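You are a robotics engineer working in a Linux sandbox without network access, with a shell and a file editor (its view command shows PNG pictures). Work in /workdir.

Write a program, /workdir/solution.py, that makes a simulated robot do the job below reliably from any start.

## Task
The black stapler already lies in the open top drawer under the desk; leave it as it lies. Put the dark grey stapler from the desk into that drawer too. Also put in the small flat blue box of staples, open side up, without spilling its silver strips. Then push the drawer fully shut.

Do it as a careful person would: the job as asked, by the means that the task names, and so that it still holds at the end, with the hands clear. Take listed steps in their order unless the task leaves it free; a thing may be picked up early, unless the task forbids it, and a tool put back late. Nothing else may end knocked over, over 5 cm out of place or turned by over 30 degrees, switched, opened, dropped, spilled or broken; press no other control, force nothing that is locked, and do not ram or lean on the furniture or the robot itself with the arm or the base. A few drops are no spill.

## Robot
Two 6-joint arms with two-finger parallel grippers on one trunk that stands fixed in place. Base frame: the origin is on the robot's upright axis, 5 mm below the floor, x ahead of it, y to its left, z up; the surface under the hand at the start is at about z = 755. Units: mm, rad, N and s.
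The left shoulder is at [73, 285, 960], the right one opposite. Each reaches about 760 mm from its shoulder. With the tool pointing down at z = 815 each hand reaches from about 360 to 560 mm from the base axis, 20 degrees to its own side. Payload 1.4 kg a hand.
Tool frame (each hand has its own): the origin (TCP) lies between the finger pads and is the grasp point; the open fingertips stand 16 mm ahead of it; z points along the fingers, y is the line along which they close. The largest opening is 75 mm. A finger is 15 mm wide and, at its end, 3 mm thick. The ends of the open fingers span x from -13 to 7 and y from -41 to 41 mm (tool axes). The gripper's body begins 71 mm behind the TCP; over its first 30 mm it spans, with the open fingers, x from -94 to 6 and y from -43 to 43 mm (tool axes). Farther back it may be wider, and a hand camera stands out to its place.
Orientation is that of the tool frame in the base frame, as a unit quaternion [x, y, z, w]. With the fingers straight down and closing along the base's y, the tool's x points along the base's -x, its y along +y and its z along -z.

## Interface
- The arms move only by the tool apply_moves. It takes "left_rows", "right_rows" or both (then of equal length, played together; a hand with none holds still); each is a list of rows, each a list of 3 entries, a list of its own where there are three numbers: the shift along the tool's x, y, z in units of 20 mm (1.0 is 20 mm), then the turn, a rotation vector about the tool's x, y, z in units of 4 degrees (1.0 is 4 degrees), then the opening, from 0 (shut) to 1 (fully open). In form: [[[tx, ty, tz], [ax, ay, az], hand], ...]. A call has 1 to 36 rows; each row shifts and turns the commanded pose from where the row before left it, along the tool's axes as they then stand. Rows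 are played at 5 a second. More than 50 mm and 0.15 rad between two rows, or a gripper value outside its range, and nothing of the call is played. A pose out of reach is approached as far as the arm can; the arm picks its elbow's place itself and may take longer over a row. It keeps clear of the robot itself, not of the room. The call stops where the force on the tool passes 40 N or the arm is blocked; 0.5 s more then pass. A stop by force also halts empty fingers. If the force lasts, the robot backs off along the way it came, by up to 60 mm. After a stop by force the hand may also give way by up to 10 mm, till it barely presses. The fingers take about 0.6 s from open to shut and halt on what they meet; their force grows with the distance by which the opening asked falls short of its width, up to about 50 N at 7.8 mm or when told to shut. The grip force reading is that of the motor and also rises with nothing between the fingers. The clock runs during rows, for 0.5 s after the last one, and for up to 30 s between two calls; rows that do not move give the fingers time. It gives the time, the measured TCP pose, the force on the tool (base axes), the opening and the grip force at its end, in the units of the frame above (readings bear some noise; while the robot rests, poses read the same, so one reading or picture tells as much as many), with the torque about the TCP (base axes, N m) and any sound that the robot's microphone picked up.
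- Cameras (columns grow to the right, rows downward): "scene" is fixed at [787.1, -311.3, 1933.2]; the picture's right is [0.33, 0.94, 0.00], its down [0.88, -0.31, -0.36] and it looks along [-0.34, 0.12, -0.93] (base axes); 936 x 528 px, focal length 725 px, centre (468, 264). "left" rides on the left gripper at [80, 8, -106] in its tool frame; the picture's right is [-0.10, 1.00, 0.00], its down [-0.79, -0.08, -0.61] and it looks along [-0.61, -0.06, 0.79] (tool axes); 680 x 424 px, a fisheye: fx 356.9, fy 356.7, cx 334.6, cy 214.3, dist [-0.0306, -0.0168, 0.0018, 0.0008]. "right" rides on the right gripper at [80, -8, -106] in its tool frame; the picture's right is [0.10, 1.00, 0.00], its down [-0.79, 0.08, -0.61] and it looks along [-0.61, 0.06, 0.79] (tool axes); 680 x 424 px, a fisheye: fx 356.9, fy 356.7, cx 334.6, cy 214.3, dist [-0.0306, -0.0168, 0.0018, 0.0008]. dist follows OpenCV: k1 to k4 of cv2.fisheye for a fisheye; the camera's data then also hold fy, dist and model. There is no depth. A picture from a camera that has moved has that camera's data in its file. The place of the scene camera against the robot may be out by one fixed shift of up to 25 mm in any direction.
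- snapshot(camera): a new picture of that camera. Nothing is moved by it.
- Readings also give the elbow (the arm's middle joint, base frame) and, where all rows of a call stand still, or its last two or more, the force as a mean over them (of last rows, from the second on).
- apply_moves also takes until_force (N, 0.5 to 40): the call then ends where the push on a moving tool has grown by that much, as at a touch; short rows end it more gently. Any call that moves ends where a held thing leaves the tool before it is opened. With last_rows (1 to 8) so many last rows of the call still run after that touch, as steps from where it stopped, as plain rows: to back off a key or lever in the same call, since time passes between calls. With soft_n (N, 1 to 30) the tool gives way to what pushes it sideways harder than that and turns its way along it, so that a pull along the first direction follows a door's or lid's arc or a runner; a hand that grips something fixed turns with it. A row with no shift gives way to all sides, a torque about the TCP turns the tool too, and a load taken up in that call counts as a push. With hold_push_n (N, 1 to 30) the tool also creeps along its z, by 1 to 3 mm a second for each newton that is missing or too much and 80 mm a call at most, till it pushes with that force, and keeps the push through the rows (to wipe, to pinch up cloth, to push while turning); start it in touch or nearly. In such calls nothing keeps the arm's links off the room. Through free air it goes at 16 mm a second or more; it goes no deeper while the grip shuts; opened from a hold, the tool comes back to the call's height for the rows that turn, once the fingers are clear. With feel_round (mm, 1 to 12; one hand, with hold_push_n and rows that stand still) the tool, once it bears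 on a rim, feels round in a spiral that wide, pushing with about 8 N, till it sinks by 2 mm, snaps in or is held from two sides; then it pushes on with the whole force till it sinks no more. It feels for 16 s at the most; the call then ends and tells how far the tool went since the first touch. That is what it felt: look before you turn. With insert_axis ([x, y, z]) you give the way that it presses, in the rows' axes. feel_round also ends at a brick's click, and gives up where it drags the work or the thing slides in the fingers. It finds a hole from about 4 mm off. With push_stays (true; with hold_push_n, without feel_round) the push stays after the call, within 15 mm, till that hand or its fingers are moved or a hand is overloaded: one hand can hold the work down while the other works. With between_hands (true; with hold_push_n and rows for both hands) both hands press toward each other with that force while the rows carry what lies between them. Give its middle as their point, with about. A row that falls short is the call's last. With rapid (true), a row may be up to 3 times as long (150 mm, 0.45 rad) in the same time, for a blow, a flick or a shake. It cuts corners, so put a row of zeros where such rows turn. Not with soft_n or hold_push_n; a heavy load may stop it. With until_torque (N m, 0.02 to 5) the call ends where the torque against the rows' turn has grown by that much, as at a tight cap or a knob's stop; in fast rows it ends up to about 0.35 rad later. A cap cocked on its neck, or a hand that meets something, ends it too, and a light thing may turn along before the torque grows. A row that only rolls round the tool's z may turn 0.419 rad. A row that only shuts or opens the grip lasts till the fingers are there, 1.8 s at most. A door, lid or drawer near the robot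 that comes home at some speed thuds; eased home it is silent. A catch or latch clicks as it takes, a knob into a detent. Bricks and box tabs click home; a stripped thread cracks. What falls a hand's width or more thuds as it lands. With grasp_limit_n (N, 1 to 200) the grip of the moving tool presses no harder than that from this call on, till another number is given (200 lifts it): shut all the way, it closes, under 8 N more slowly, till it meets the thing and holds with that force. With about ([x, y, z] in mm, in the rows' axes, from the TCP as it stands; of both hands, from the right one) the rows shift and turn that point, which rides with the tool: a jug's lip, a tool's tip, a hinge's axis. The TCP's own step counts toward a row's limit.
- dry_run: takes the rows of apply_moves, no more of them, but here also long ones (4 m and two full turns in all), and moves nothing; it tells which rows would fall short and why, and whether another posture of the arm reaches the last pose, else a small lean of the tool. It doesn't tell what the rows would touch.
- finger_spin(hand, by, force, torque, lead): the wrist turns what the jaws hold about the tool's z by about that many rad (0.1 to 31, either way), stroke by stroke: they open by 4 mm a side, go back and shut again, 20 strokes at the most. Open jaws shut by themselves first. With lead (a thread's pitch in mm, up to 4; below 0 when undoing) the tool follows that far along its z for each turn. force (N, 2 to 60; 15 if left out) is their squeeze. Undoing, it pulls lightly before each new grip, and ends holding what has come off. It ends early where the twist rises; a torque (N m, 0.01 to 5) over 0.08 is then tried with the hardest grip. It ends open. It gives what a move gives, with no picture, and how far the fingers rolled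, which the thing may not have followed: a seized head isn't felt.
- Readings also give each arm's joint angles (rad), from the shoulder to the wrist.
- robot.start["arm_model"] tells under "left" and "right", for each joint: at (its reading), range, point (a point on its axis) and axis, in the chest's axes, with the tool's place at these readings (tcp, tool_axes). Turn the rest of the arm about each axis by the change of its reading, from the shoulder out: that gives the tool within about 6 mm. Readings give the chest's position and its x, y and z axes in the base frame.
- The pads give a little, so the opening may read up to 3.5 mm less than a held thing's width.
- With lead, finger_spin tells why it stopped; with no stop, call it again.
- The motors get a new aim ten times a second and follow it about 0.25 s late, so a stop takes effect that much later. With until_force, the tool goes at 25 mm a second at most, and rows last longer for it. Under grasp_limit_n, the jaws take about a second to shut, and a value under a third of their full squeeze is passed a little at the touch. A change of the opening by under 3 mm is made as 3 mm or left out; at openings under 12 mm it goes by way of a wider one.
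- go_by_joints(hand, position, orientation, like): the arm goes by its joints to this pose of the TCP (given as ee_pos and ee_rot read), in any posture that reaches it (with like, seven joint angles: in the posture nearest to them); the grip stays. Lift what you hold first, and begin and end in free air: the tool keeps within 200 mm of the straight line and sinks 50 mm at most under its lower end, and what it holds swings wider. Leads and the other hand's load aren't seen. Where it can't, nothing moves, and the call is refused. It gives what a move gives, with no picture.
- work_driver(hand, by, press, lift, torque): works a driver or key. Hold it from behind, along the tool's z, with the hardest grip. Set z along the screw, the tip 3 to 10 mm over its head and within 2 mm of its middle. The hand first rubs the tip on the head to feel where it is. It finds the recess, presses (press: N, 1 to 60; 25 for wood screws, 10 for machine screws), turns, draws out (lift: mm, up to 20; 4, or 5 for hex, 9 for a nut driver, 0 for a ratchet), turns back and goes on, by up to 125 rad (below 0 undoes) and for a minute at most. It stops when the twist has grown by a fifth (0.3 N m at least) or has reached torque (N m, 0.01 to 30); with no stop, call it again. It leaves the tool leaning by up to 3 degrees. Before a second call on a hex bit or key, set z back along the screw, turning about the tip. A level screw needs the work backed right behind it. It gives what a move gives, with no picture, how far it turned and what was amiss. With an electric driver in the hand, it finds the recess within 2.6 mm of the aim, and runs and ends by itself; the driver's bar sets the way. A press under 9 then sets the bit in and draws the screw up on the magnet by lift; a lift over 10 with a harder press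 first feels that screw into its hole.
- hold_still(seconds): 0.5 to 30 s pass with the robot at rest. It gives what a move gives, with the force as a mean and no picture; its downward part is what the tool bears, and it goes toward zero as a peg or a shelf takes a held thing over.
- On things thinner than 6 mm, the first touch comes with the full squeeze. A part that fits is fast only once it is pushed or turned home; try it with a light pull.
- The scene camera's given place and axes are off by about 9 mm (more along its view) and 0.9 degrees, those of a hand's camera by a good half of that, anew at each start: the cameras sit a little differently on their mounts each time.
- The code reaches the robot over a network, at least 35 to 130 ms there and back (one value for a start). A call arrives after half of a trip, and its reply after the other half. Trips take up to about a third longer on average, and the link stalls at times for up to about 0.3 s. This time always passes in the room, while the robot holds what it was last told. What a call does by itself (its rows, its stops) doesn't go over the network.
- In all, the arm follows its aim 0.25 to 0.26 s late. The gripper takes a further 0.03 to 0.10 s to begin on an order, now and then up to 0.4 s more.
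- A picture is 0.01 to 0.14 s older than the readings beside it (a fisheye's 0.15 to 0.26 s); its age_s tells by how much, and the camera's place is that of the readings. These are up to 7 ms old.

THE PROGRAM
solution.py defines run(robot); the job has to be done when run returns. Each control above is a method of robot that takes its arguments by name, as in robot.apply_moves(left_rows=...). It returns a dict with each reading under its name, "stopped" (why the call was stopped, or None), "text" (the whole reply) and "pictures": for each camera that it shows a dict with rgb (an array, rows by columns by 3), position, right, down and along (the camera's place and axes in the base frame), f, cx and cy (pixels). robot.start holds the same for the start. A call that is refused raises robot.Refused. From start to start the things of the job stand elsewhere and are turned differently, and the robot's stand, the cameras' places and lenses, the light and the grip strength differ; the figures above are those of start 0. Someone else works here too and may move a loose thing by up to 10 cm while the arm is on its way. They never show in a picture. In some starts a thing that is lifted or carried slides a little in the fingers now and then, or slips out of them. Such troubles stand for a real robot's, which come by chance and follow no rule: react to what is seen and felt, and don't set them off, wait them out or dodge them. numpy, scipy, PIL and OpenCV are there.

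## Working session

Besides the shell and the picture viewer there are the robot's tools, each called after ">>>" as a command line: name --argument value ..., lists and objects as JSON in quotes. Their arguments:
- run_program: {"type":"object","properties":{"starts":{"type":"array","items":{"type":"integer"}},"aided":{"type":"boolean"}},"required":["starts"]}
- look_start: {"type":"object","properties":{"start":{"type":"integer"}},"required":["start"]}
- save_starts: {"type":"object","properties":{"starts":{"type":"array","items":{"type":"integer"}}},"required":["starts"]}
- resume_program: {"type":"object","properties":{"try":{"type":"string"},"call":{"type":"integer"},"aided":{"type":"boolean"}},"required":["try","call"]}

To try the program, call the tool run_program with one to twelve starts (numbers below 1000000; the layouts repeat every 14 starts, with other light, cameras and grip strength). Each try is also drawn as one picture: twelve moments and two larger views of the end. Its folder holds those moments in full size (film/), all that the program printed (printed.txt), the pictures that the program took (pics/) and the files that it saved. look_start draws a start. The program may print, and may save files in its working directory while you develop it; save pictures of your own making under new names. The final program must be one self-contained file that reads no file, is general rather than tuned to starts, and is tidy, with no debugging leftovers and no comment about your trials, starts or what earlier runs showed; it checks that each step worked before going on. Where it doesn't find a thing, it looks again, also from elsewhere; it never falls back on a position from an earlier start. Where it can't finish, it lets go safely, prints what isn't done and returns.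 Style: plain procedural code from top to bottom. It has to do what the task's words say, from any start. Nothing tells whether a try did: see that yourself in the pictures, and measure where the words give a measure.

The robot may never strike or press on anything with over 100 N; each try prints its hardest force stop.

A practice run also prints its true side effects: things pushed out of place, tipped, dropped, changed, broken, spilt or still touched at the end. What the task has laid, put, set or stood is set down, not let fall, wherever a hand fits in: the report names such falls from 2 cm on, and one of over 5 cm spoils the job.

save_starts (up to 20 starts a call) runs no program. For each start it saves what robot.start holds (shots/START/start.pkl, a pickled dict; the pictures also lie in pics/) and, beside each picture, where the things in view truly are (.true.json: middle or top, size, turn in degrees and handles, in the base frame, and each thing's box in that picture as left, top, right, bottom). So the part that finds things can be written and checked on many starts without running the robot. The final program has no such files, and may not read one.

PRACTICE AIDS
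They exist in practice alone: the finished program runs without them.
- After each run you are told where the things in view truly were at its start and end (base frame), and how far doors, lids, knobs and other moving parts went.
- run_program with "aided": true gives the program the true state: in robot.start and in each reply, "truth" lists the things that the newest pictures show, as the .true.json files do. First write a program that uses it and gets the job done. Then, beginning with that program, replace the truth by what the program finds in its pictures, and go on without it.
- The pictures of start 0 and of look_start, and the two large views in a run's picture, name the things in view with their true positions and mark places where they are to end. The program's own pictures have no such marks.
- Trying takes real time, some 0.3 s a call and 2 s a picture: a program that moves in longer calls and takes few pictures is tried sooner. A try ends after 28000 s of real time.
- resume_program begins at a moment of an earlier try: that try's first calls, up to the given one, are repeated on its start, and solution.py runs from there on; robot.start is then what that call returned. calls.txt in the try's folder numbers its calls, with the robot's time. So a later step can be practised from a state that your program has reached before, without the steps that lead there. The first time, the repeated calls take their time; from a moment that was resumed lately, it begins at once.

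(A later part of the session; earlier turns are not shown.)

```bash
cd /workdir/dev && cat p5*.py
```

```text
# ---------------------------------------------------------------- room for the arm

# A stance is a tool pose as six numbers: x, y and z in the desk frame, the yaw of the way that the
# hand faces, the tilt of the fingers from straight down toward that way, and a lean to the side.
UP = np.array([0, 0, 1.0, 0, 0, 0])
STANCE_SCALE = np.array([1, 1, 1, 150, 150, 150])
AMPLE = 45.0


def stance_pose(stance):
    x, y, z, yaw, tilt, lean = np.moveaxis(stance, -1, 0)
    return shift(x, y, z) @ turn("z", yaw) @ turn("x", lean) @ turn("y", np.pi - tilt)


def yaw_of(pose):
    return np.arctan2(-pose[..., 0, 1], pose[..., 1, 1])


def stance_of(pose):
    tilt, lean = np.arctan2(-pose[..., 2, 0], -pose[..., 2, 2]), np.arcsin(np.clip(pose[..., 2, 1], -1, 1))
    return np.concatenate([pose[..., :3, 3], np.stack([yaw_of(pose), tilt, lean], -1)], -1)


def above(stance, height):
    """The stance drawn back upward, in the plane between its fingers."""
    return stance + height * np.r_[(turn("z", stance[3]) @ turn("x", stance[5]))[:3, 2], 0, 0, 0]


def stance_now(job, hand):
    return stance_of(tool_pose(job, hand))


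def obstacle(x, y, z, pose=np.eye(4)):
    """A box, as the way from the desk frame to its middle and its half sizes."""
    low, high = np.array([x, y, z], float).T
    return invert(pose @ shift(*(low + high) / 2)), (high - low) / 2


def thing_obstacle(name, pose):
    grow = 20 if name == "black stapler" else 0
    x, y, z = SIZE[name] / [2, 2, 1] + grow
    return obstacle((-x, x), (-y, y), (0, z), pose)


def drawer_obstacles(slid):
    pose = shift(y=-slid)
    return [obstacle((-158, -DRAWER_HALF), (-200, 180), (-20, WALL_TOP), pose),
            obstacle((DRAWER_HALF, 160), (-200, 180), (-20, WALL_TOP), pose),
            obstacle((-200, 204), (DRAWER_FRONT, 195), (-26, FRONT_TOP), pose),
            obstacle((-170, -136), (135, 245), (90, 126), pose)]


def handle_obstacle(slid):
    return obstacle((-86, 78), (195, HANDLE_FRONT), (HANDLE_BOTTOM, HANDLE_TOP), shift(y=-slid))


def fixed_obstacles(job):
    """The cabinet, the wall, the back of the desk, the chair and the robot's chest."""
    return [obstacle((-200, 205), (-700, CABINET_FRONT), (-500, CABINET_TOP)),
            obstacle((250, 600), (-900, 900), (-500, 1500)),
            obstacle((-900, 250), (-1200, -640), (0, 900)),
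            obstacle((-900, 250), (300, 900), (-500, 0)),
            obstacle((-900, 250), (660, 1200), (0, 480)),
            obstacle(CHEST[:, 0], CHEST[:, 1], (0, CHEST[1, 2]), invert(desk_pose(job["state"])))]


def surfaces(job):
    """The desk top and the drawer's floor, which fingertips and things may touch."""
    return [obstacle((-900, 250), (-900, DESK_EDGE), (210, DESK_TOP)),
            obstacle((-158, 160), (-200, 180), (-200, 0), shift(y=-job["state"][SLID]))]


def obstacles(job, but=None):
    """All that nothing may touch, but for one of the things."""
    slid = job["state"][SLID]
    things = [thing_obstacle(name, pose) for name, pose in job["things"].items() if name != but]
    return fixed_obstacles(job) + drawer_obstacles(slid) + [handle_obstacle(slid)] + things


def clearance(balls, boxes):
    """Each ball's distance from the nearest box, up to an ample one."""
    flat = balls.reshape(-1, 4)
    free = np.full(len(flat), AMPLE)
    for to_box, half in boxes:
        outside = abs(apply(to_box, flat[:, :3])) - half
        farthest = np.maximum(np.maximum(outside[:, 0], outside[:, 1]), outside[:, 2])
        near = np.flatnonzero(farthest - flat[:, 3] < free)
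        distance = length(np.maximum(outside[near], 0)) + np.minimum(farthest[near], 0)
        free[near] = np.minimum(free[near], distance - flat[near, 3])
    return free.reshape(balls.shape[:-1])


def thing_balls(name):
    x, y, z = SIZE[name]
    return np.transpose(grid(np.linspace(-x / 2, x / 2, int(x / 30) + 2),
                             np.linspace(-y / 2, y / 2, int(y / 50) + 2), (2, z - 2), (1,)))


def reach(job, hand, stances):
    """The arm's joint angles at these stances, and its reach to spare."""
    tools = invert(arm_to_desk(job, hand)) @ stance_pose(stances)
    return solve_joints(hand, tools, job["state"][ARM_PART[hand]["joints"]])


def covered_arm(job, hand, joints):
    to_desk = arm_to_desk(job, hand)
    return arm_balls([to_desk @ frame for frame in arm_frames(hand, joints)])


def risk(free):
    """What a clearance costs in a plan: 100 at a touch and next to nothing at 25 mm."""
    return 100 * np.exp(-np.maximum(free, -50) / 5)


def stance_risks(job, hand, stances, gap, boxes):
    """The risk of standing at each stance, from the arm's limits and from what is around it."""
    joints, spare = reach(job, hand, stances)
    risks, good = np.full(len(stances), np.inf), spare > 2
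    arm = clearance(covered_arm(job, hand, joints[good]), boxes + surfaces(job))
    fingers = clearance(moved_balls(stance_pose(stances[good]), finger_balls(gap)), boxes)
    risks[good] = risk(1.5 * spare[good]) + risk(arm.min(-1)) + risk(fingers.min(-1))
    return risks


def plan_way(job, hand, end):
    """A smooth way of stances from where the tool is: the straight line, bent to keep clear."""
    ends = np.array([stance_now(job, hand), end])
    out = ends[:, :2] - apply(arm_to_desk(job, hand), ARM_BASE[None] * [1, SIDE[hand], 1])[:, :2]
    heading = np.arctan2(out[:, 1], out[:, 0])
    ends[:, 3] = heading + wrap(ends[:, 3] - heading)
    shares = (1 - np.cos(np.linspace(0, np.pi, 33)))[:, None] / 2
    line, waves = ends[0] + shares * (ends[1] - ends[0]), np.sin(np.pi * shares * [1, 2, 3])
    held = job["held"]
    boxes = obstacles(job) + surfaces(job)
    own = finger_balls(job["reading"][hand + "_finger_gap"] if held else FULL_GAP * job["opening"][hand])
    if held:
        own = np.r_[own, moved_balls(held["pose"], thing_balls(held["name"]))]
    random = np.random.default_rng(0)
    best = mean = np.zeros((3, 6))
    spread = np.outer([1, 0.6, 0.3], [60, 60, 70, 0.3, 0 if held else 0.15, 0])
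    for _ in range(9):
        bends = np.r_[[best, mean], mean + spread * random.standard_normal((70, 3, 6))]
        ways = line + waves @ bends
        joints, spare = reach(job, hand, ways)
        balls = np.concatenate([covered_arm(job, hand, joints), moved_balls(stance_pose(ways), own)], -2)
        free = np.concatenate([clearance(balls, boxes), 3 * spare[..., None]], -1)
        steps = length(np.diff(ways, axis=1, prepend=ways[:, :1]) * STANCE_SCALE)
        gone = steps.cumsum(1)[..., None]
        wanted = np.minimum(np.minimum(free[:, :1] + gone / 4, free[:, -1:] + (gone[:, -1:] - gone) / 4), 32)
        lack = np.maximum(wanted - free, 0).max(-1)
        over_floor = np.clip(np.minimum(-110 - ways[..., 0], ways[..., 1] - DESK_EDGE + 35), 0, 60)
        costs = (steps * (1 + lack / 4 + bool(held) * over_floor / 20)).sum(1) + 30 * lack.max(1)
        order = np.argsort(costs)
        best, mean, spread = bends[order[0]], bends[order[:9]].mean(0), (spread + 2 * bends[order[:9]].std(0)) / 3
        if costs[0] < 1.02 * length((ends[1] - ends[0]) * STANCE_SCALE) + 1:
            break
    DEBUG(locals())
    return line + waves @ best


# ---------------------------------------------------------------- where and how to put a thing

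DRAWER_ROOM = {"x": (-DRAWER_HALF, DRAWER_HALF), "y": (CABINET_FRONT, DRAWER_FRONT), "z": 0.0, "step": 11}
DESK_ROOM = {"x": (-420, 200), "y": (-450, DESK_EDGE + 8), "z": DESK_TOP, "step": 18}
OPEN_GAP = {"stapler": 66.0, "box": FULL_GAP}
RELAY_COST = 25.0


def grasps_of(name):
    """The ways to hold a thing across its width, as the hand, its pose on the thing and a cost."""
    offsets, heights = ((0, -24, 24), (21, 34)) if name == "stapler" else ((0, -15, 15), (FINGERTIP,))
    return [{"hand": hand, "pose": stance_pose(np.array([offset, 0, height, 0, np.radians(tilt), 0])),
             "cost": abs(offset) / 4 + (height - heights[0]) / 2 + (tilt / 12)**2}
            for hand, offset, height, tilt in itertools.product(HANDS, offsets, heights, range(-12, 31, 6))]


def free_places(job, name, room):
    """Poses at which the thing fits into a room, and the risk of each."""
    x, y, yaw = grid(np.arange(*room["x"], room["step"]), np.arange(*room["y"], room["step"]),
                     np.radians(np.arange(0, 180, 15)))
    poses = shift(x, y, room["z"]) @ turn("z", yaw)
    balls = moved_balls(poses, thing_balls(name))
    low, high = np.transpose([room["x"], room["y"]])
    free = np.minimum(np.minimum(balls[..., :2] - low, high - balls[..., :2]).min(-1),
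                      clearance(balls, obstacles(job, name))).min(-1)
    return poses[free > 8], risk(free[free > 8])


def both_ways(poses):
    return np.array([poses, poses @ turn("z", np.pi)])


def holding_risks(job, name, grasps, poses):
    """The risk of each grasp (last axis) on the thing at each of a stack of poses."""
    boxes, flat = obstacles(job, name), poses.reshape(-1, 4, 4)
    risks = [stance_risks(job, grasp["hand"], stance_of(flat @ grasp["pose"]), OPEN_GAP[name], boxes)
             for grasp in grasps]
    return np.transpose(risks).reshape(poses.shape[:-2] + (len(grasps),))


def ways_to_take(job, name, grasps):
    """For each grasp the least risk of taking the thing where it lies, the end to take it from and
    how to lean the hand for it. A stapler that is taken with a lean rolls into line as it is gripped."""
    flips, leans = grid((0, np.pi), np.radians((0, -12, 12, -22, 22) if name == "stapler" else (0,)))
    middle = shift(z=0.65 * SIZE[name][2])
    flips, leaned = turn("z", flips), middle @ turn("x", leans) @ invert(middle)
    risks = holding_risks(job, name, grasps, job["things"][name] @ leaned @ flips) + 30 * abs(leans)[:, None]
    tips = np.array([(3, side * OPEN_GAP[name] / 2, FINGERTIP) for side in (1, -1)])
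    for k, grasp in enumerate(grasps):
        risks[(leans != 0) & (apply(leaned @ grasp["pose"], tips)[..., 2].min(1) < 3), k] = np.inf
    return risks.min(0), flips[risks.argmin(0)], leaned[risks.argmin(0)]


def routes_into_drawer(job, name, relay):
    """The best route to each part of the drawer. With relay, a route may lead over a spot on the
    desk where the thing is taken anew, by either hand. A route names its first move."""
    grasps = grasps_of(name)
    costs = np.array([grasp["cost"] for grasp in grasps])
    at_start, flips, leans = ways_to_take(job, name, grasps)
    taking = having = at_start + costs
    if relay:
        spots, spot_risks = free_places(job, name, DESK_ROOM)
        at_spot = holding_risks(job, name, grasps, both_ways(spots))
        bringing = taking + at_spot.min(0) + spot_risks[:, None]
        retaking = bringing.min(1, keepdims=True) + at_spot.min(0) + costs + RELAY_COST
        having = np.minimum(taking, retaking.min(0))
    places, place_risks = free_places(job, name, DRAWER_ROOM)
    useful = np.flatnonzero(having < having.min() + 60)
    if len(useful) == 0 or len(places) == 0:
        return []
    at_place = holding_risks(job, name, [grasps[k] for k in useful], both_ways(places))
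    totals = having[useful] + at_place + place_risks[:, None]
    routes, ends = {}, both_ways(places)
    for way, place in sorted(np.argwhere(totals.min(2) < 300).tolist(), key=lambda at: totals[tuple(at)].min()):
        first = last = useful[totals[way, place].argmin()]
        goal = end = ends[way, place]
        part = (*(end[:2, 3] // 22), yaw_of(end) // 0.5)
        if part in routes:
            continue
        if having[last] < taking[last]:
            spot = retaking[:, last].argmin()
            first = bringing[spot].argmin()
            goal = both_ways(spots[spot])[at_spot[:, spot, first].argmin()]
        routes[part] = {"risk": totals[way, place].min(), "end": end, "last tool": end @ grasps[last]["pose"],
                        "hand": grasps[first]["hand"], "grasp": flips[first] @ grasps[first]["pose"],
                        "lean": leans[first], "goal": goal @ flips[first]}
    return list(routes.values())


def plan_move(job, name):
    """The next move of a thing. The stapler's place is chosen so that the box gets a good one too."""
    best = None
    for relay in (False, True):
        routes = routes_into_drawer(job, name, relay)
        box_to_come = name == "stapler" and lies_on_desk(job, "box")
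        later = routes_into_drawer(job, "box", relay) if box_to_come else []
        if box_to_come and not later and not relay:
            continue
        if later:
            risks, ends, tools = (np.array([route[key] for route in later]) for key in ("risk", "end", "last tool"))
            balls = np.concatenate([moved_balls(ends, thing_balls("box")),
                                    moved_balls(tools, np.r_[finger_balls(FULL_GAP), HAND_BALLS])], 1)
            for route in routes:
                free = clearance(balls, [thing_obstacle(name, route["end"])]).min(1)
                route["risk"] += (risks + risk(free - 6)).min()
        best = min(routes, key=lambda route: route["risk"], default=None)
        DEBUG(locals())
        if best and best["risk"] < RELAY_COST + 10:
            break
    return best


def lies_on_desk(job, name):
    return name in job["things"] and job["things"][name][2, 3] > CABINET_TOP
```

```bash
cd /workdir/dev && cat p6*.py p7*.py
```

```text
# ---------------------------------------------------------------- moving

def play(job, hand, poses, **options):
    """Sends a hand's aim through these poses of the base frame. False if the robot stopped."""
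    for at in range(0, len(poses), 36):
        part = poses[at:at + 36]
        steps = [to_vector(invert(last) @ pose) for last, pose in zip([job["aim"][hand]] + part, part)]
        rows = [[(step[:3] / 20).tolist(), (np.degrees(step[3:]) / 4).tolist(), job["opening"][hand]]
                for step in steps]
        job["reading"] = job["robot"].apply_moves(**{hand + "_rows": rows}, **options)
        if job["reading"]["stopped"]:
            job["aim"][hand] = read_pose(job["reading"], hand)
            return False
        job["aim"][hand] = part[-1]
    return True


def set_fingers(job, hand, gap, rows=1, **options):
    job["opening"][hand] = gap / FULL_GAP
    play(job, hand, [job["aim"][hand]] * rows, **options)


def finger_gap(job, hand):
    return job["reading"][hand + "_finger_gap"]


def travel(job, hand, stance):
    """Takes a hand through free air to a stance. False if it did not get there."""
    pace = 20 if job["held"] else 32
    way = plan_way(job, hand, stance)
    gone = np.r_[0, length(np.diff(way, axis=0) * STANCE_SCALE * [1, 1, 1, 2, 2, 2]).cumsum()]
    count = int(gone[-1] / pace) + 4
    speeds = np.minimum(np.minimum(np.arange(1, count + 1), np.arange(count, 0, -1)), 4)
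    marks = gone[-1] * speeds.cumsum() / speeds.sum()
    poses = [job["aim"][hand]]
    for point in np.transpose([np.interp(marks, gone, column) for column in way.T]):
        poses += between(poses[-1], pose_to_read(job, hand, stance_pose(point)), 45, 0.14)
    arrived = play(job, hand, poses[1:]) and length(error_to(job, hand, stance)[:3]) < 30
    if not arrived:
        job["aim"][hand] = read_pose(job["reading"], hand)
    DEBUG(locals())
    return arrived


def error_to(job, hand, stance):
    """How far a stance lies ahead of, beside and above the tool, and by what angles it differs."""
    error = stance - stance_now(job, hand)
    return np.r_[error[:3] @ turn("z", stance[3])[:3, :3], wrap(error[3:])]


def steer(job, hand, stance, step=10, **options):
    """Straight to a stance, allowing for the lag with which the soft arm follows its aim just now."""
    lag = invert(read_pose(job["reading"], hand)) @ job["aim"][hand]
    aim = pose_to_read(job, hand, stance_pose(stance)) @ lag
    return play(job, hand, between(job["aim"][hand], aim, step, 0.06), **options)


def settle(job, hand, stance, sideways):
    """Steers till the tool is at a stance, within a given distance along the fingers' closing line."""
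    for _ in range(6):
        if (abs(error_to(job, hand, stance)) < [5, sideways, 4, 0.025, 0.04, 0.03]).all():
            return True
        if not steer(job, hand, stance):
            break
    DEBUG(locals())
    return False


def nudge(job, hand, move, step=10, **options):
    """Shifts the aim by a vector of the desk frame."""
    aim = shift(*(desk_pose(job["state"])[:3, :3] @ move[:3])) @ job["aim"][hand]
    return play(job, hand, between(job["aim"][hand], aim, step, 0.06), **options)


def touch_down(job, hand, stance):
    """Lowers the tool in short steps till it rests, and takes the pressure off again.
    Gives how far above the stance it came to rest."""
    steer(job, hand, stance + 6 * UP, step=6)
    stalls = 0
    for _ in range(9):
        before = stance_now(job, hand)[2]
        if not nudge(job, hand, -5 * UP, step=3):
            break
        height = stance_now(job, hand)[2]
        stalls = stalls + 1 if before - height < 1.5 else 0
        if stalls >= (1 if height < stance[2] + 4 else 3):
            break
    nudge(job, hand, (5 * stalls + 2) * UP)
    DEBUG(locals())
    return stance_now(job, hand)[2] - stance[2]


def park(job, hand):
    """Takes a hand up and out to its own side."""
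    side = SIDE[hand]
    rest = invert(desk_pose(job["state"])) @ stance_pose(np.array([290, 440 * side, 960, 0.5 * side, 0.1, 0]))
    if length(tool_pose(job, hand)[:3, 3] - rest[:3, 3]) > 50:
        travel(job, hand, stance_of(rest))


# ---------------------------------------------------------------- looking

def look(job, camera, things=()):
    """Takes a picture, calibrates on it and gives it with the fitted things."""
    shot = take_shot(job, camera)
    shot["quality"], fitted = match(job, shot, things)
    DEBUG(locals())
    return shot, fitted


def go_and_look(job, point, distance=300):
    """Brings the hand camera that gets there best to where it sees a point, and takes a picture."""
    yaw, tilt, farther = grid(np.radians(np.arange(-180, 180, 15)), np.radians((0, 10, 20, 30)), (0, 60, 120, 180))
    poses = shift(*point) @ turn("z", yaw) @ turn("y", np.pi - tilt)
    poses = poses @ shift(0.37 * (distance + farther) - 80, 0, 106 - 0.93 * (distance + farther))
    stances, choices = stance_of(poses), []
    for hand in HANDS:
        costs = (stance_risks(job, hand, stances, FULL_GAP, obstacles(job) + surfaces(job)) + farther / 15
                 + 10 * tilt + 3 * abs(reach(job, hand, stances)[0][:, 5]))
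        choices.append((costs.min(), hand, costs.argmin()))
    cost, hand, best = min(choices)
    if cost < 100:
        park(job, OTHER[hand])
        job["opening"][hand] = 1.0
        travel(job, hand, stances[best])
    return look(job, hand)[0]


def pictures_of(job, area):
    """Ever new pictures of an area: first with the arms as they stand, then from elsewhere."""
    for camera in ("scene",) + HANDS:
        yield look(job, camera)[0]
    for hand in HANDS:
        park(job, hand)
    yield look(job, "scene")[0]
    for x, y in area["lookouts"]:
        yield go_and_look(job, (x, y, area["z"]))
        yield look(job, "scene")[0]


def locate(job, name, area):
    """Looks for a thing in an area till it is found, and notes where it lies."""
    for shot in pictures_of(job, area):
        pose = search(job, shot, name, area)
        if pose is not None:
            job["things"][name] = pose
            return True
    return False


# ---------------------------------------------------------------- taking and setting down

GRIP_FORCE = {"stapler": 40, "box": 9}


def is_between_fingers(job, hand, name):
    return -7 < finger_gap(job, hand) - SIZE[name][1] < 4


def see_close(job, hand, name, area):
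    """The pose of a thing under the hand, measured from the tool; None if it is not there."""
    shot, (fit,) = look(job, hand, [lying_thing(name, job["things"][name])])
    good = fit["found"] > LEAST_FOUND[name] + 0.05 and fit["in view"] > 0.5
    pose = fit["pose"] if good else search(job, shot, name, area, job["things"][name])
    return None if pose is None else camera_pose(job, shot) @ shot["view"] @ pose


def has_moved(pose, before):
    """Whether a thing, whose ends may have been taken for each other, lies elsewhere."""
    return length(pose[:2, 3] - before[:2, 3]) > 12 or abs(pose[:3, 0] @ before[:3, 1]) > 0.12


def take(job, name, move):
    """Comes down on a thing, looking at it on the way, grips and lifts it. False if it isn't held."""
    hand, planned = move["hand"], job["things"][name]
    stance = stance_of(planned @ move["lean"] @ move["grasp"])
    park(job, OTHER[hand])
    job["opening"][hand] = OPEN_GAP[name] / FULL_GAP
    clear = SIZE[name][2] + FINGERTIP - move["grasp"][2, 3]
    if not travel(job, hand, above(stance, clear + 50)):
        return False
    for height in (clear + 28, clear + 10, clear + 6):
        pose = see_close(job, hand, name, ON_DESK)
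        if pose is None or has_moved(pose, planned):
            steer(job, hand, above(stance, clear + 70))
            note(job, name, pose)
            return False
        pose = max(both_ways(pose), key=lambda way: way[:3, 0] @ planned[:3, 0])
        stance = stance_of(pose @ move["lean"] @ move["grasp"])
        settle(job, hand, above(stance, height), 1.5 if name == "box" else 4)
    if name == "box":
        down = touch_down(job, hand, stance) < 7
    else:
        steer(job, hand, stance, step=8)
        down = error_to(job, hand, stance)[2] > -8
    if down:
        set_fingers(job, hand, 0, rows=3, grasp_limit_n=GRIP_FORCE[name])
    DEBUG(locals())
    if down and is_between_fingers(job, hand, name):
        job["held"] = {"name": name, "hand": hand, "pose": invert(move["grasp"])}
    else:
        set_fingers(job, hand, OPEN_GAP[name])
    note(job, name, None)
    from_chest = np.r_[invert(desk_pose(job["state"]))[:3, 0], 0, 0, 0]
    lift = above(stance, 35 if job["held"] else clear + 50) - stance + 5 * from_chest
    nudge(job, hand, lift + 12 * UP, step=8)
    return still_held(job)


def note(job, name, pose):
    """Notes where a thing lies, or that this is not known."""
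    job["things"].pop(name, None)
    if pose is not None:
        floor = DESK_TOP if pose[2, 3] > CABINET_TOP else 0.0
        job["things"][name] = shift(*pose[:2, 3], floor) @ turn("z", yaw_of(pose))


def still_held(job):
    held = job["held"]
    if held and not is_between_fingers(job, held["hand"], held["name"]):
        print(f"The {held['name']} slipped out of the fingers.")
        job["held"] = None
    return job["held"] is not None


def set_down(job, goal):
    """Carries the held thing to a pose, lowers it till it rests and lets go. False if it didn't."""
    name, hand = job["held"]["name"], job["held"]["hand"]
    stance = stance_of(goal @ invert(job["held"]["pose"]))
    heights = (WALL_TOP + 35, 75, 30) if goal[2, 3] < CABINET_TOP else (45, 25)
    arrived = travel(job, hand, stance + heights[0] * UP)
    for height in heights:
        if not still_held(job) or not arrived:
            return False
        look(job, hand, [{**job["held"], "frame": "tool", "doubt": np.array([6, 1, 4, 0.02, 0.08, 0.02])}])
        settle(job, hand, stance + height * UP, 5)
    touch_down(job, hand, stance)
    if not still_held(job):
        return False
    set_fingers(job, hand, OPEN_GAP[name], rows=2)
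    job["held"] = None
    note(job, name, goal)
    nudge(job, hand, 20 * UP, step=6)
    steer(job, hand, stance + (WALL_TOP + 20) * UP, step=15)
    return True


def stow(job, name):
    """Brings a thing from the desk into the drawer."""
    for _ in range(9):
        if name not in job["things"] and not locate(job, name, ON_DESK):
            return False
        move = plan_move(job, name)
        if move is None:
            return False
        if take(job, name, move) and set_down(job, move["goal"]):
            look(job, move["hand"], [lying_thing(name, job["things"][name])])
            if not lies_on_desk(job, name):
                return True
        if job["held"]:
            return False
    return False


# ---------------------------------------------------------------- shutting the drawer

PUSH_HEIGHT = HANDLE_BOTTOM - 18
PUSH_START = HANDLE_FRONT + 10
INWARD = np.array([0, -1.0, 0, 0, 0, 0])


def plan_push(job):
    """The hand, its stance at the open drawer's handle, and how far it can push the drawer in."""
    x, yaw, tilt = grid(np.arange(-55, 50, 20), np.radians(np.arange(-150, -25, 10)), np.radians(np.arange(20, 56, 5)))
    stances = np.c_[x, 0 * x + PUSH_START, 0 * x + PUSH_HEIGHT, yaw, tilt, 0 * x]
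    costs = abs(x) / 30 + 4 * (yaw + np.pi / 2)**2 + 30 * (tilt - 0.7)**2
    now, choices = job["state"][SLID], []
    for hand in HANDS:
        worst = np.zeros(len(x))
        for slid in np.r_[np.arange(now - 40, DRAWER_TRAVEL - 50, 20), DRAWER_TRAVEL]:
            boxes = fixed_obstacles(job) + drawer_obstacles(max(slid, now))
            worst = np.maximum(worst, stance_risks(job, hand, stances + slid * INWARD, 0, boxes))
            if slid == DRAWER_TRAVEL:
                worst += risk(reach(job, hand, stances + (slid + 50) * INWARD)[1] + 10)
            if worst.min() < 25 and (slid > now + 30 or slid == DRAWER_TRAVEL):
                choices.append((-slid, (worst + costs).min(), hand, (worst + costs).argmin()))
    if not choices:
        return None
    slid, _, hand, best = min(choices)
    DEBUG(locals())
    return hand, stances[best], -slid


def expect_slid(job, slid, doubt):
    job["state"][SLID] = slid
    job["doubt"][SLID] = job["doubt"][:, SLID] = 0
    job["doubt"][SLID, SLID] = doubt**2


def push_force(job, hand):
    return desk_pose(job["state"])[:3, 1] @ job["reading"][hand + "_force"]


def push_drawer(job, hand, stance, goal):
    start = job["state"][SLID]
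    park(job, OTHER[hand])
    set_fingers(job, hand, 0, grasp_limit_n=30)
    if not travel(job, hand, stance + (start - 45) * INWARD):
        return
    look(job, hand)
    for slid in np.r_[np.arange(start - 15, goal - 30, 60), goal - 20]:
        steer(job, hand, stance + slid * INWARD, step=12)
        DEBUG(locals())
    steer(job, hand, stance + goal * INWARD, step=4)
    if goal == DRAWER_TRAVEL:
        for _ in range(18):
            DEBUG(locals())
            if "click" in str(job["reading"].get("heard")) or push_force(job, hand) > 28 or not nudge(job, hand, 7 * INWARD, step=4):
                break
    reached = stance[1] - stance_now(job, hand)[1]
    back = pose_to_read(job, hand, stance_pose(stance + (reached - 50) * INWARD))
    play(job, hand, between(job["aim"][hand], back, 12, 0.06))
    expect_slid(job, min(reached, DRAWER_TRAVEL), 8)
    look(job, hand)
    look(job, "scene")


def shut_drawer(job):
    job["things"] = {name: pose for name, pose in job["things"].items() if lies_on_desk(job, name)}
    for _ in range(4):
        push = plan_push(job)
        if push is None:
            return False
        push_drawer(job, *push)
        if job["state"][SLID] > DRAWER_TRAVEL - 6:
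            return True
    return False


# ---------------------------------------------------------------- the job

def do_job(job):
    """Gives what is not done, or None."""
    if not find_desk(job, make_shot("scene", job["reading"]["pictures"]["scene"], job["reading"])):
        return "the desk with its open drawer was not found; nothing is put away"
    for hand in HANDS:
        look(job, hand)
    for name, area in (("stapler", ON_DESK), ("box", ON_DESK), ("black stapler", IN_DRAWER)):
        if not locate(job, name, area):
            return f"the {name} was not found; nothing is put away"
    if not stow(job, "stapler"):
        return "the grey stapler and the box are not in the drawer, and it is still open"
    if not stow(job, "box"):
        return "the box of staples is not in the drawer, and the drawer is still open"
    if not shut_drawer(job):
        return "the drawer is not fully shut"
    return None


def run(robot):
    start = robot.start
    job = {"robot": robot, "reading": start, "things": {}, "held": None,
           "state": np.zeros(STATE_SIZE), "doubt": np.diag(FIRST_DOUBT**2),
           "first joints": {hand: read_joints(start, hand) for hand in HANDS},
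           "aim": {hand: read_pose(start, hand) for hand in HANDS},
           "opening": {hand: 1.0 for hand in HANDS}}
    undone = do_job(job)
    for hand in HANDS:
        park(job, hand)
    print(f"Not done: {undone}." if undone else "Done: both things are in the drawer and it is shut.")
```

```bash
cd /workdir/dev && cat dbg.py build.py sm.sh show.py t_plan.py
```

```text
import sys as _sys
_deg = np.array([1, 1, 1, 57.3, 57.3, 57.3])
def _p(pose): return None if pose is None else (to_vector(pose) * _deg).round(1).tolist()
def _s(st): return (st * _deg).round(1).tolist()
def DEBUG(L):
    f = _sys._getframe(1).f_code.co_name; job = L.get("job"); n = len(_R.log) - 1
    if f == "look": print(n, "look", L["camera"], "q %.2f slid %.1f" % (L["shot"]["quality"], job["state"][SLID]), [(t["name"], _p(invert(o["pose"]) @ t["pose"]), "%.2f %.2f" % (t["found"], t["in view"])) for t, o in zip(L["fitted"], L["things"])])
    if f == "search": print(n, " search", L["name"], L["shot"]["camera"], [(t["pose"][:3, 3].round().tolist(), "%.2f %.2f" % (t["found"], t["in view"])) for t in sorted(L["fits"], key=lambda t: -t["found"])[:2]])
    if f == "plan_way" and L["lack"][L["order"][0]].max() > 4: print(n, " way lacks %.0f" % L["lack"][L["order"][0]].max(), "min free %.0f" % L["free"][L["order"][0]].min(), np.unravel_index((L["wanted"] - L["free"])[L["order"][0]].argmax(), L["free"].shape[1:]))
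    if f == "plan_move":
        b = L["best"]; print(n, "PLAN", L["name"], L["relay"], b and (b["hand"], round(b["risk"]), _s(stance_of(b["lean"] @ b["grasp"])), _s(stance_of(b["goal"] @ b["grasp"]))))
    if f in ("travel", "settle", "touch_down", "take"): print(n, f, L["hand"], _s(L["stance"]), "err", _s(error_to(job, L["hand"], L["stance"])), "gap", finger_gap(job, L["hand"]), "F", job["reading"][L["hand"] + "_force"])
    if f == "plan_push": print(n, "PUSH", L["hand"], _s(L["stances"][L["best"]]), -L["slid"], "risk %.0f" % L["_"])
    if f in ("push_drawer", "press_home"): print(n, " push", _s(L["stance"] - stance_now(job, L["hand"])), "F %.1f" % push_force(job, L["hand"]))
    if f == "match": _M[0] = (L["edges"]["pixel"], L["on_edge"], L["prior"][:STATE_SIZE], L["doubt"][:STATE_SIZE, :STATE_SIZE])
    if f == "look":
        _R.log[-1][2]["dbg"] = {"overlay": _M[0][:2], "state": _M[0][2], "doubt": _M[0][3], "things": L["things"], "fitted": L["fitted"], "known": dict(job["things"])}
        _truth(job)
_M = [None]; _seen = {}
def _truth(job):
    T = _R.log[-1][2].get("truth") or []
    if isinstance(T, dict): T = T.get("things", [])
    for t in T:
        if t["name"] in ("grey stapler", "staple box", "black stapler"):
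            v = np.r_[apply(invert(desk_pose(job["state"])), np.array([t["centre"]]))[0], np.degrees(wrap(np.radians(t["yaw"] + (0 if "box" in t["name"] else 90)) - job["state"][3])), t["tilt"]]
            if abs(v - _seen.get(t["name"], 1e9)).max() > 3: _seen[t["name"]] = v; print("     TRUE", t["name"], v.round().tolist())
import json,glob,sys,textwrap,re
def fmt(name,pts):
    items=['(%s)'%', '.join('%g'%round(v,1) for v in p) for p in pts];ind=' '*(len(name)+3);lines=['']
    for it in items:
        if len(ind)+len(lines[-1])+len(it)>100:lines.append('')
        lines[-1]+=it+', '
    return '['+('\n'+ind).join(l.rstrip() for l in lines)[:-1]+']'
def source(debug=True):
    s=''.join(open(f).read() for f in sorted(glob.glob('/workdir/dev/p[0-9]_*.py')))
    for k,v in json.load(open('/workdir/dev/shapes.json')).items():s=s.replace('= '+k,'= '+fmt(k,v))
    if not debug: s=''.join(l for l in s.splitlines(True) if 'DEBUG' not in l)
    return s
if __name__=='__main__':
    open('/workdir/dev/S.py','w').write(source()+'\nLAST={}\ndef DEBUG(d): LAST.clear(); LAST.update(d)\n')
    if 'dev' in sys.argv: open('/workdir/solution.py','w').write(source()+open('/workdir/dev/dbg.py').read()+open('/workdir/dev/logger.py').read())
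    if 'final' in sys.argv: open('/workdir/solution.py','w').write(source(False))
#!/bin/bash
# short view of runs
for d in /workdir/runs/$1_start*; do echo "== $(basename $d)"; grep -E "${2:-PLAN|PUSH|stopped|heard|slipped|lacks|settle|Not done|Error|refused|take}" $d/out.txt | cut -c1-${3:-150}; done
from u import *
import sys,glob
# show.py run call call ... (negative call: no overlay)
ims=[]
for a in sys.argv[1:]:
    if '_' in a:L=pickle.load(open(glob.glob('../runs/'+a.replace('_','_start')+'/log.pkl')[0],'rb'));continue
    o=L[abs(int(a))][2];im=gam(list(o['pictures'].values())[0]['rgb'][...,::-1],.7).copy()
    if int(a)>0:
        for u,ok in zip(*o['dbg']['overlay']):cv2.circle(im,tuple(u.round().astype(int).tolist()),1,(0,255,0) if ok else (0,0,255),-1)
    ims.append(cv2.putText(cv2.resize(im,(680,424)),a,(5,20),0,.6,(0,255,255),2))
cv2.imwrite('v.png',grid(ims,2))
from u import *
import S,time,sys
from multiprocessing import Pool
np.set_printoptions(precision=0)
deg=np.array([1,1,1,57.3,57.3,57.3])
def one(s):
    d,T=load(s);job=newjob(S,d);D,st,bx=truepose(S,T);job['state'][:4]=*D[:3,3],S.yaw_of(D)
    job['things']={'stapler':st,'box':bx,'black stapler':S.shift(73,-17)@S.turn('z',-np.pi/2)};out=''
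    for n in('stapler','box'):
        while S.lies_on_desk(job,n):
            t=time.time();m=S.plan_move(job,n)
            if m is None:out+=f'{s} {n} NONE\n';break
            out+=f"{s} {n} {m['hand']} risk {m['risk']:.0f} grasp {S.stance_of(m['lean']@m['grasp'])*deg} goal {S.stance_of(m['goal']@m['grasp'])*deg} t {time.time()-t:.0f}\n";job['things'][n]=m['goal']
    return out
print(''.join(Pool(2).map(one,[int(a) for a in sys.argv[1:]] or range(14),1)))
```

View /workdir/start0/pics/000_scene.png

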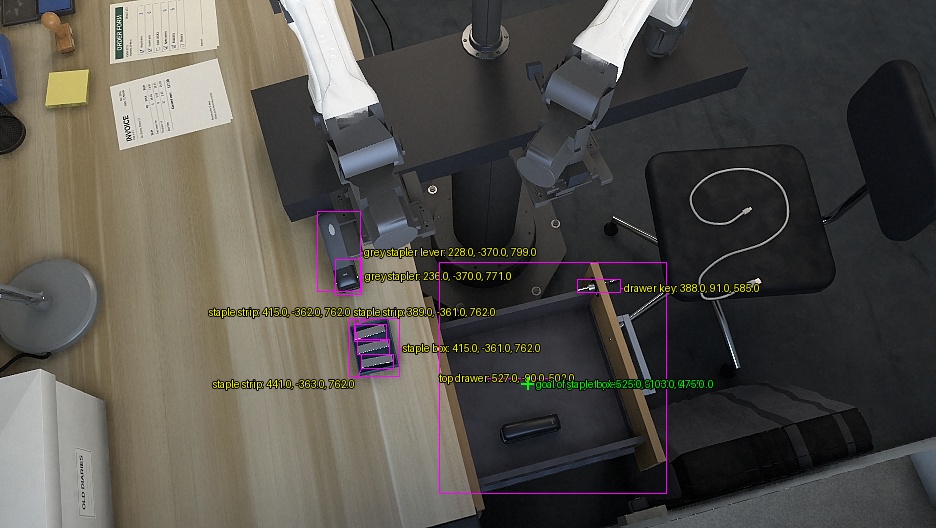

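```bash
cd /workdir/dev && cat u.py logger.py shapes.json; ls; ls ../runs; ls ../runs/009_start4 ../runs/009_start4/film; python3 build.py; OMP_NUM_THREADS=1 python3 t_plan.py
```

```text
import pickle,json,cv2,numpy as np
from scipy.spatial.transform import Rotation as Rot
np.set_printoptions(precision=2,suppress=True,linewidth=170)
def load(s):
    d=pickle.load(open(f'/workdir/shots/{s}/start.pkl','rb'))
    T={}
    for c in ['scene','left','right']:
        for t in json.load(open(f'/workdir/shots/{s}/pics/000_{c}.true.json'))['things']: T.setdefault(t['name'],t)
    T['start']=s
    return d,T
def Rz(a): c,s=np.cos(a),np.sin(a); return np.array([[c,-s,0],[s,c,0],[0,0,1.]])
def dframe(T):
    if T['start']>=14:
        T0=load(T['start']%14)[1];o,y=dframe(T0);return o+np.array(T['staple box']['centre'])-T0['staple box']['centre'],y
    o=np.array(T['top desk drawer']['top']); b=np.array(T['staple box']['centre']); k=np.array(T['drawer key']['handles'][0])
    v=k-b
    yaw=np.arctan2(v[1],v[0])-np.arctan2(484,-65.5)
    return o,yaw
def grid(ims,n):
    ims=list(ims)
    while len(ims)%n: ims.append(ims[0]*0)
    return np.vstack([np.hstack(ims[i:i+n]) for i in range(0,len(ims),n)])
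def gam(im,g=0.6): return (255*(im/255.)**g).astype(np.uint8)
def cam_of(p):
    return dict(R=Rot.from_matrix(np.array([p['right'],p['down'],p['along']]).T).as_matrix(),t=np.array(p['position'],float),f=p['f'],fy=p.get('fy',p['f']),cx=p['cx'],cy=p['cy'],dist=p.get('dist'))
def project(c,P):
    X=(np.asarray(P,float)-c['t'])@c['R']
    if c['dist'] is None: xy=X[...,:2]/np.maximum(X[...,2:],1)
    else:
        r=np.hypot(X[...,0],X[...,1])+1e-9; th=np.arctan2(r,X[...,2]); k=c['dist'];t2=th*th
        xy=X[...,:2]*(th*(1+t2*(k[0]+t2*(k[1]+t2*(k[2]+t2*k[3]))))/r)[...,None]
    return xy*[c['f'],c['fy']]+[c['cx'],c['cy']]
def moved(c,v):
    c=dict(c);c['t']=c['t']+v[:3];c['R']=Rot.from_rotvec(v[3:]).as_matrix()@c['R'];return c
def in_frame(c,o,R):
    c=dict(c);c['t']=(c['t']-o)@R;c['R']=R.T@c['R'];return c
SAVED=list(range(56))+[63,68,82,96]
def newjob(S,d):
    return {'state':np.zeros(S.STATE_SIZE),'doubt':np.diag(S.FIRST_DOUBT**2),'reading':d,'first joints':{h:S.read_joints(d,h) for h in S.HANDS}}
def truepose(S,T):
    o,y=dframe(T);D=S.shift(*o)@S.turn('z',y);st=T['grey stapler'];b=T['staple box']
    return D,S.invert(D)@S.shift(*st['centre'][:2],o[2]+280)@S.turn('z',np.radians(st['yaw']+90)),S.shift(-88,-266,280)
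def overlay(L,k=1.5):
    im=cv2.resize(gam(L['shot']['rgb'][...,::-1].clip(0,255),.7),None,fx=k,fy=k)
    for u,ok in zip(L['edges']['pixel'],L['on_edge']):cv2.circle(im,tuple(int(round((a+.5)*k-.5)) for a in u),1,(0,255,0) if ok else (0,0,255),-1)
    return im


# ---- development logger
import pickle as _pk, time as _tm, traceback as _tb, io as _io, contextlib as _cl
_run = run
class _Log:
    def __init__(s, r): s._r = r; s.log = [("start", {}, r.start)]; s.start = r.start; s.Refused = r.Refused
    def __getattr__(s, n):
        f = getattr(s._r, n)
        def g(*a, **k):
            try: out = f(*a, **k)
            except s.Refused as e:
                s.log.append((n, k, {"refused": str(e)})); print("  [refused]", e); raise
            s.log.append((n, k, out))
            if out.get("stopped"): print("  [call %d stopped]" % (len(s.log) - 1), out["stopped"])
            for key in out:
                if "sound" in key or "hear" in key or "micro" in key: print("  [call %d]" % (len(s.log) - 1), key, out[key])
            return out
        return g
def run(robot):
    global _R
    _R = r = _Log(robot); buf = _io.StringIO()
    np.set_printoptions(precision=1, suppress=True, linewidth=200)
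    with _cl.redirect_stdout(buf):
        try: _run(r)
        except Exception: _tb.print_exc(file=buf)
    open("out.txt", "w").write(buf.getvalue())
    _pk.dump(r.log, open("log.pkl", "wb"))
    print(buf.getvalue().strip().split("\n")[-1][:200], "| cpu %.0f s" % _tm.process_time())
{"FINGER_TIP_": [[5, 0, 16], [5, 1.5, 16], [0, 0, 14.8], [-6.3, 0, 11.3], [8, 6.6, -13.7], [6, 0, -13], [-23.6, 0, -12.7], [7, 2.3, 11]], "FINGER_ROOT_": [[8, 6.6, -13.7], [6, 0, -13], [-23.6, 0, -12.7], [7.7, 23.2, -52.1], [5, 1, -52], [-70.4, 4.4, -57]], "STAPLER_BASE_": [[-68, 17, 1], [-65, 20, 1], [61.5, 20, 1], [68, 8, 1.5], [-69, 17, 16], [-64, 20.8, 16], [62, 21, 8], [68.6, 9.7, 9.7]], "STAPLER_LEVER_": [[-68, 18, 18], [-69, 17.3, 32.9], [-63, 9.9, 40.2], [61.3, 19.9, 41.1], [66.7, 8.4, 43], [64.7, 9.6, 56], [58, 18.8, 53], [0, 20, 30], [0, 18.2, 47], [0, 10.9, 54.5], [43, 9, 58]]}S.py
build.py
dbg.py
e1.py
e2.py
e3.py
find.pkl
find.txt
geo.pkl
geo.py
hand.pkl
k0.py
learn.py
learn2.py
logger.py
m0.png
m12.png
m16.png
m4.png
m8.png
mont.py
p1_base.py
p2_shapes.py
p3_vision.py
p4_find.py
p5_plan.py
p6_move.py
p7_job.py
shapes.json
shapes_new.json
show.py
sm.sh
t.py
t_balls.py
t_find.py
t_lag.py
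t_model.py
t_plan.py
u.py
v.png
v2.png
002_start0
002_start14
005_start17
005_start3
006_start0
007_start3
008_start3
009_start0
009_start1
009_start12
009_start13
009_start2
009_start4
009_start5
009_start6
../runs/009_start4:
calls.txt
film
film.png
log.pkl
out.txt
pics
printed.txt
solution.py

../runs/009_start4/film:
00_0s.png
01_5s.png
02_11s.png
03_22s.png
04_33s.png
05_42s.png
06_47s.png
07_52s.png
08_67s.png
09_82s.png
10_90s.png
11_95s.png
0 stapler right risk 17 grasp [  0.   0.  34. 180.   0.   0.] goal [-58. -69.  34.  -0.   0.   0.] t 1
0 box right risk 3 grasp [ 0.  0. 16. -0. 12.  0.] goal [-58.  19.  16.  90.  12.   0.] t 0
1 stapler right risk 24 grasp [  0.   0.  34. 180.   0.   0.] goal [-58. -69.  34.  -0.   0.   0.] t 1
1 box right risk 5 grasp [ 0.  0. 16. -0. 18.  0.] goal [-58.  19.  16.  90.  18.   0.] t 0
2 stapler right risk 17 grasp [ 24.  -0.  21. 180.   0.   0.] goal [-82. -58.  21.  -0.   0.   0.] t 1
2 box right risk 5 grasp [ 0.  0. 16. -0. 18.  0.] goal [-58.  30.  16.  90.  18.   0.] t 0
3 stapler right risk 16 grasp [ 24.  -0.  21. 180.  18.   0.] goal [-82.  74.  21.  -0.  18.   0.] t 1
3 box right risk 2 grasp [ 0.  0. 16. -0.  0.  0.] goal [-58. -25.  16. -90.   0.   0.] t 0
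4 stapler left risk 32 grasp [ 24.  -0.  34. 180.  30.   0.] goal [-82.  63.  34.  -0.  30.   0.] t 1
4 box right risk 6 grasp [ 0.  0. 16. -0. 12.  0.] goal [-80. -47.  16.  -0.  12.   0.] t 0
5 stapler right risk 37 grasp [-24.  -1.  34.  -0.  18. -12.] goal [-82.  74.  34.  -0.  18.   0.] t 5
5 box right risk 3 grasp [ 0.  0. 16. -0.  0.  0.] goal [-80. -58.  16.  -0.   0.   0.] t 0
6 stapler left risk 38 grasp [-24.   0.  34.  -0.  30.   0.] goal [-82.  63.  34.  -0.  30.   0.] t 4
6 box right risk 12 grasp [ 0.  0. 16. -0. 18.  0.] goal [-80. -58.  16.  -0.  18.   0.] t 0
7 stapler right risk 16 grasp [  0.   0.  34. 180.   0.   0.] goal [-58. -69.  34.  -0.   0.   0.] t 1
7 box right risk 1 grasp [ 0.  0. 16. -0.  0.  0.] goal [-58.  30.  16.  90.   0.   0.] t 0
8 stapler right risk 19 grasp [  0.   0.  21. 180.   6.   0.] goal [-58. -69.  21.  -0.   6.   0.] t 1
8 box right risk 6 grasp [ 0.  0. 16. -0. 18.  0.] goal [-58.  30.  16.  75.  18.   0.] t 0
9 stapler right risk 15 grasp [ 24.  -0.  21. 180.  12.   0.] goal [-82.  52.  21.  -0.  12.   0.] t 1
9 box right risk 3 grasp [ 0.  0. 16. -0.  0.  0.] goal [-80. -58.  16.  -0.   0.   0.] t 0
10 stapler right risk 15 grasp [ 24.  -0.  21. 180.  12.   0.] goal [-82.  52.  21.  -0.  12.   0.] t 2
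10 box right risk 3 grasp [ 0.  0. 16. -0.  0.  0.] goal [-80. -58.  16.  -0.   0.   0.] t 0
11 stapler right risk 24 grasp [  0.   0.  34. 180.   6.   0.] goal [-58. -58.  34.  -0.   6.   0.] t 1
11 box right risk 11 grasp [-15.   0.  16.  -0.  12.   0.] goal [-95.  41.  16.  -0.  12.   0.] t 0
12 stapler right risk 63 grasp [-24.   0.  34.  -0.  30.   0.] goal [-82. -58.  34.  -0.  30.   0.] t 4
12 box right risk 35 grasp [ 0.  0. 16. -0. 18.  0.] goal [-240. -234.  296.  -90.   18.    0.] t 2
12 box left risk 6 grasp [ 0.  0. 16. -0. 24.  0.] goal [ -47.   52.   16. -150.   24.    0.] t 0
13 stapler right risk 21 grasp [  0.  -1.  34. 180.   6.  12.] goal [-58. -58.  34.  -0.   6.   0.] t 2
13 box right risk 2 grasp [ 0.  0. 16. -0. 12.  0.] goal [-58.  41.  16.  90.  12.   0.] t 0
```

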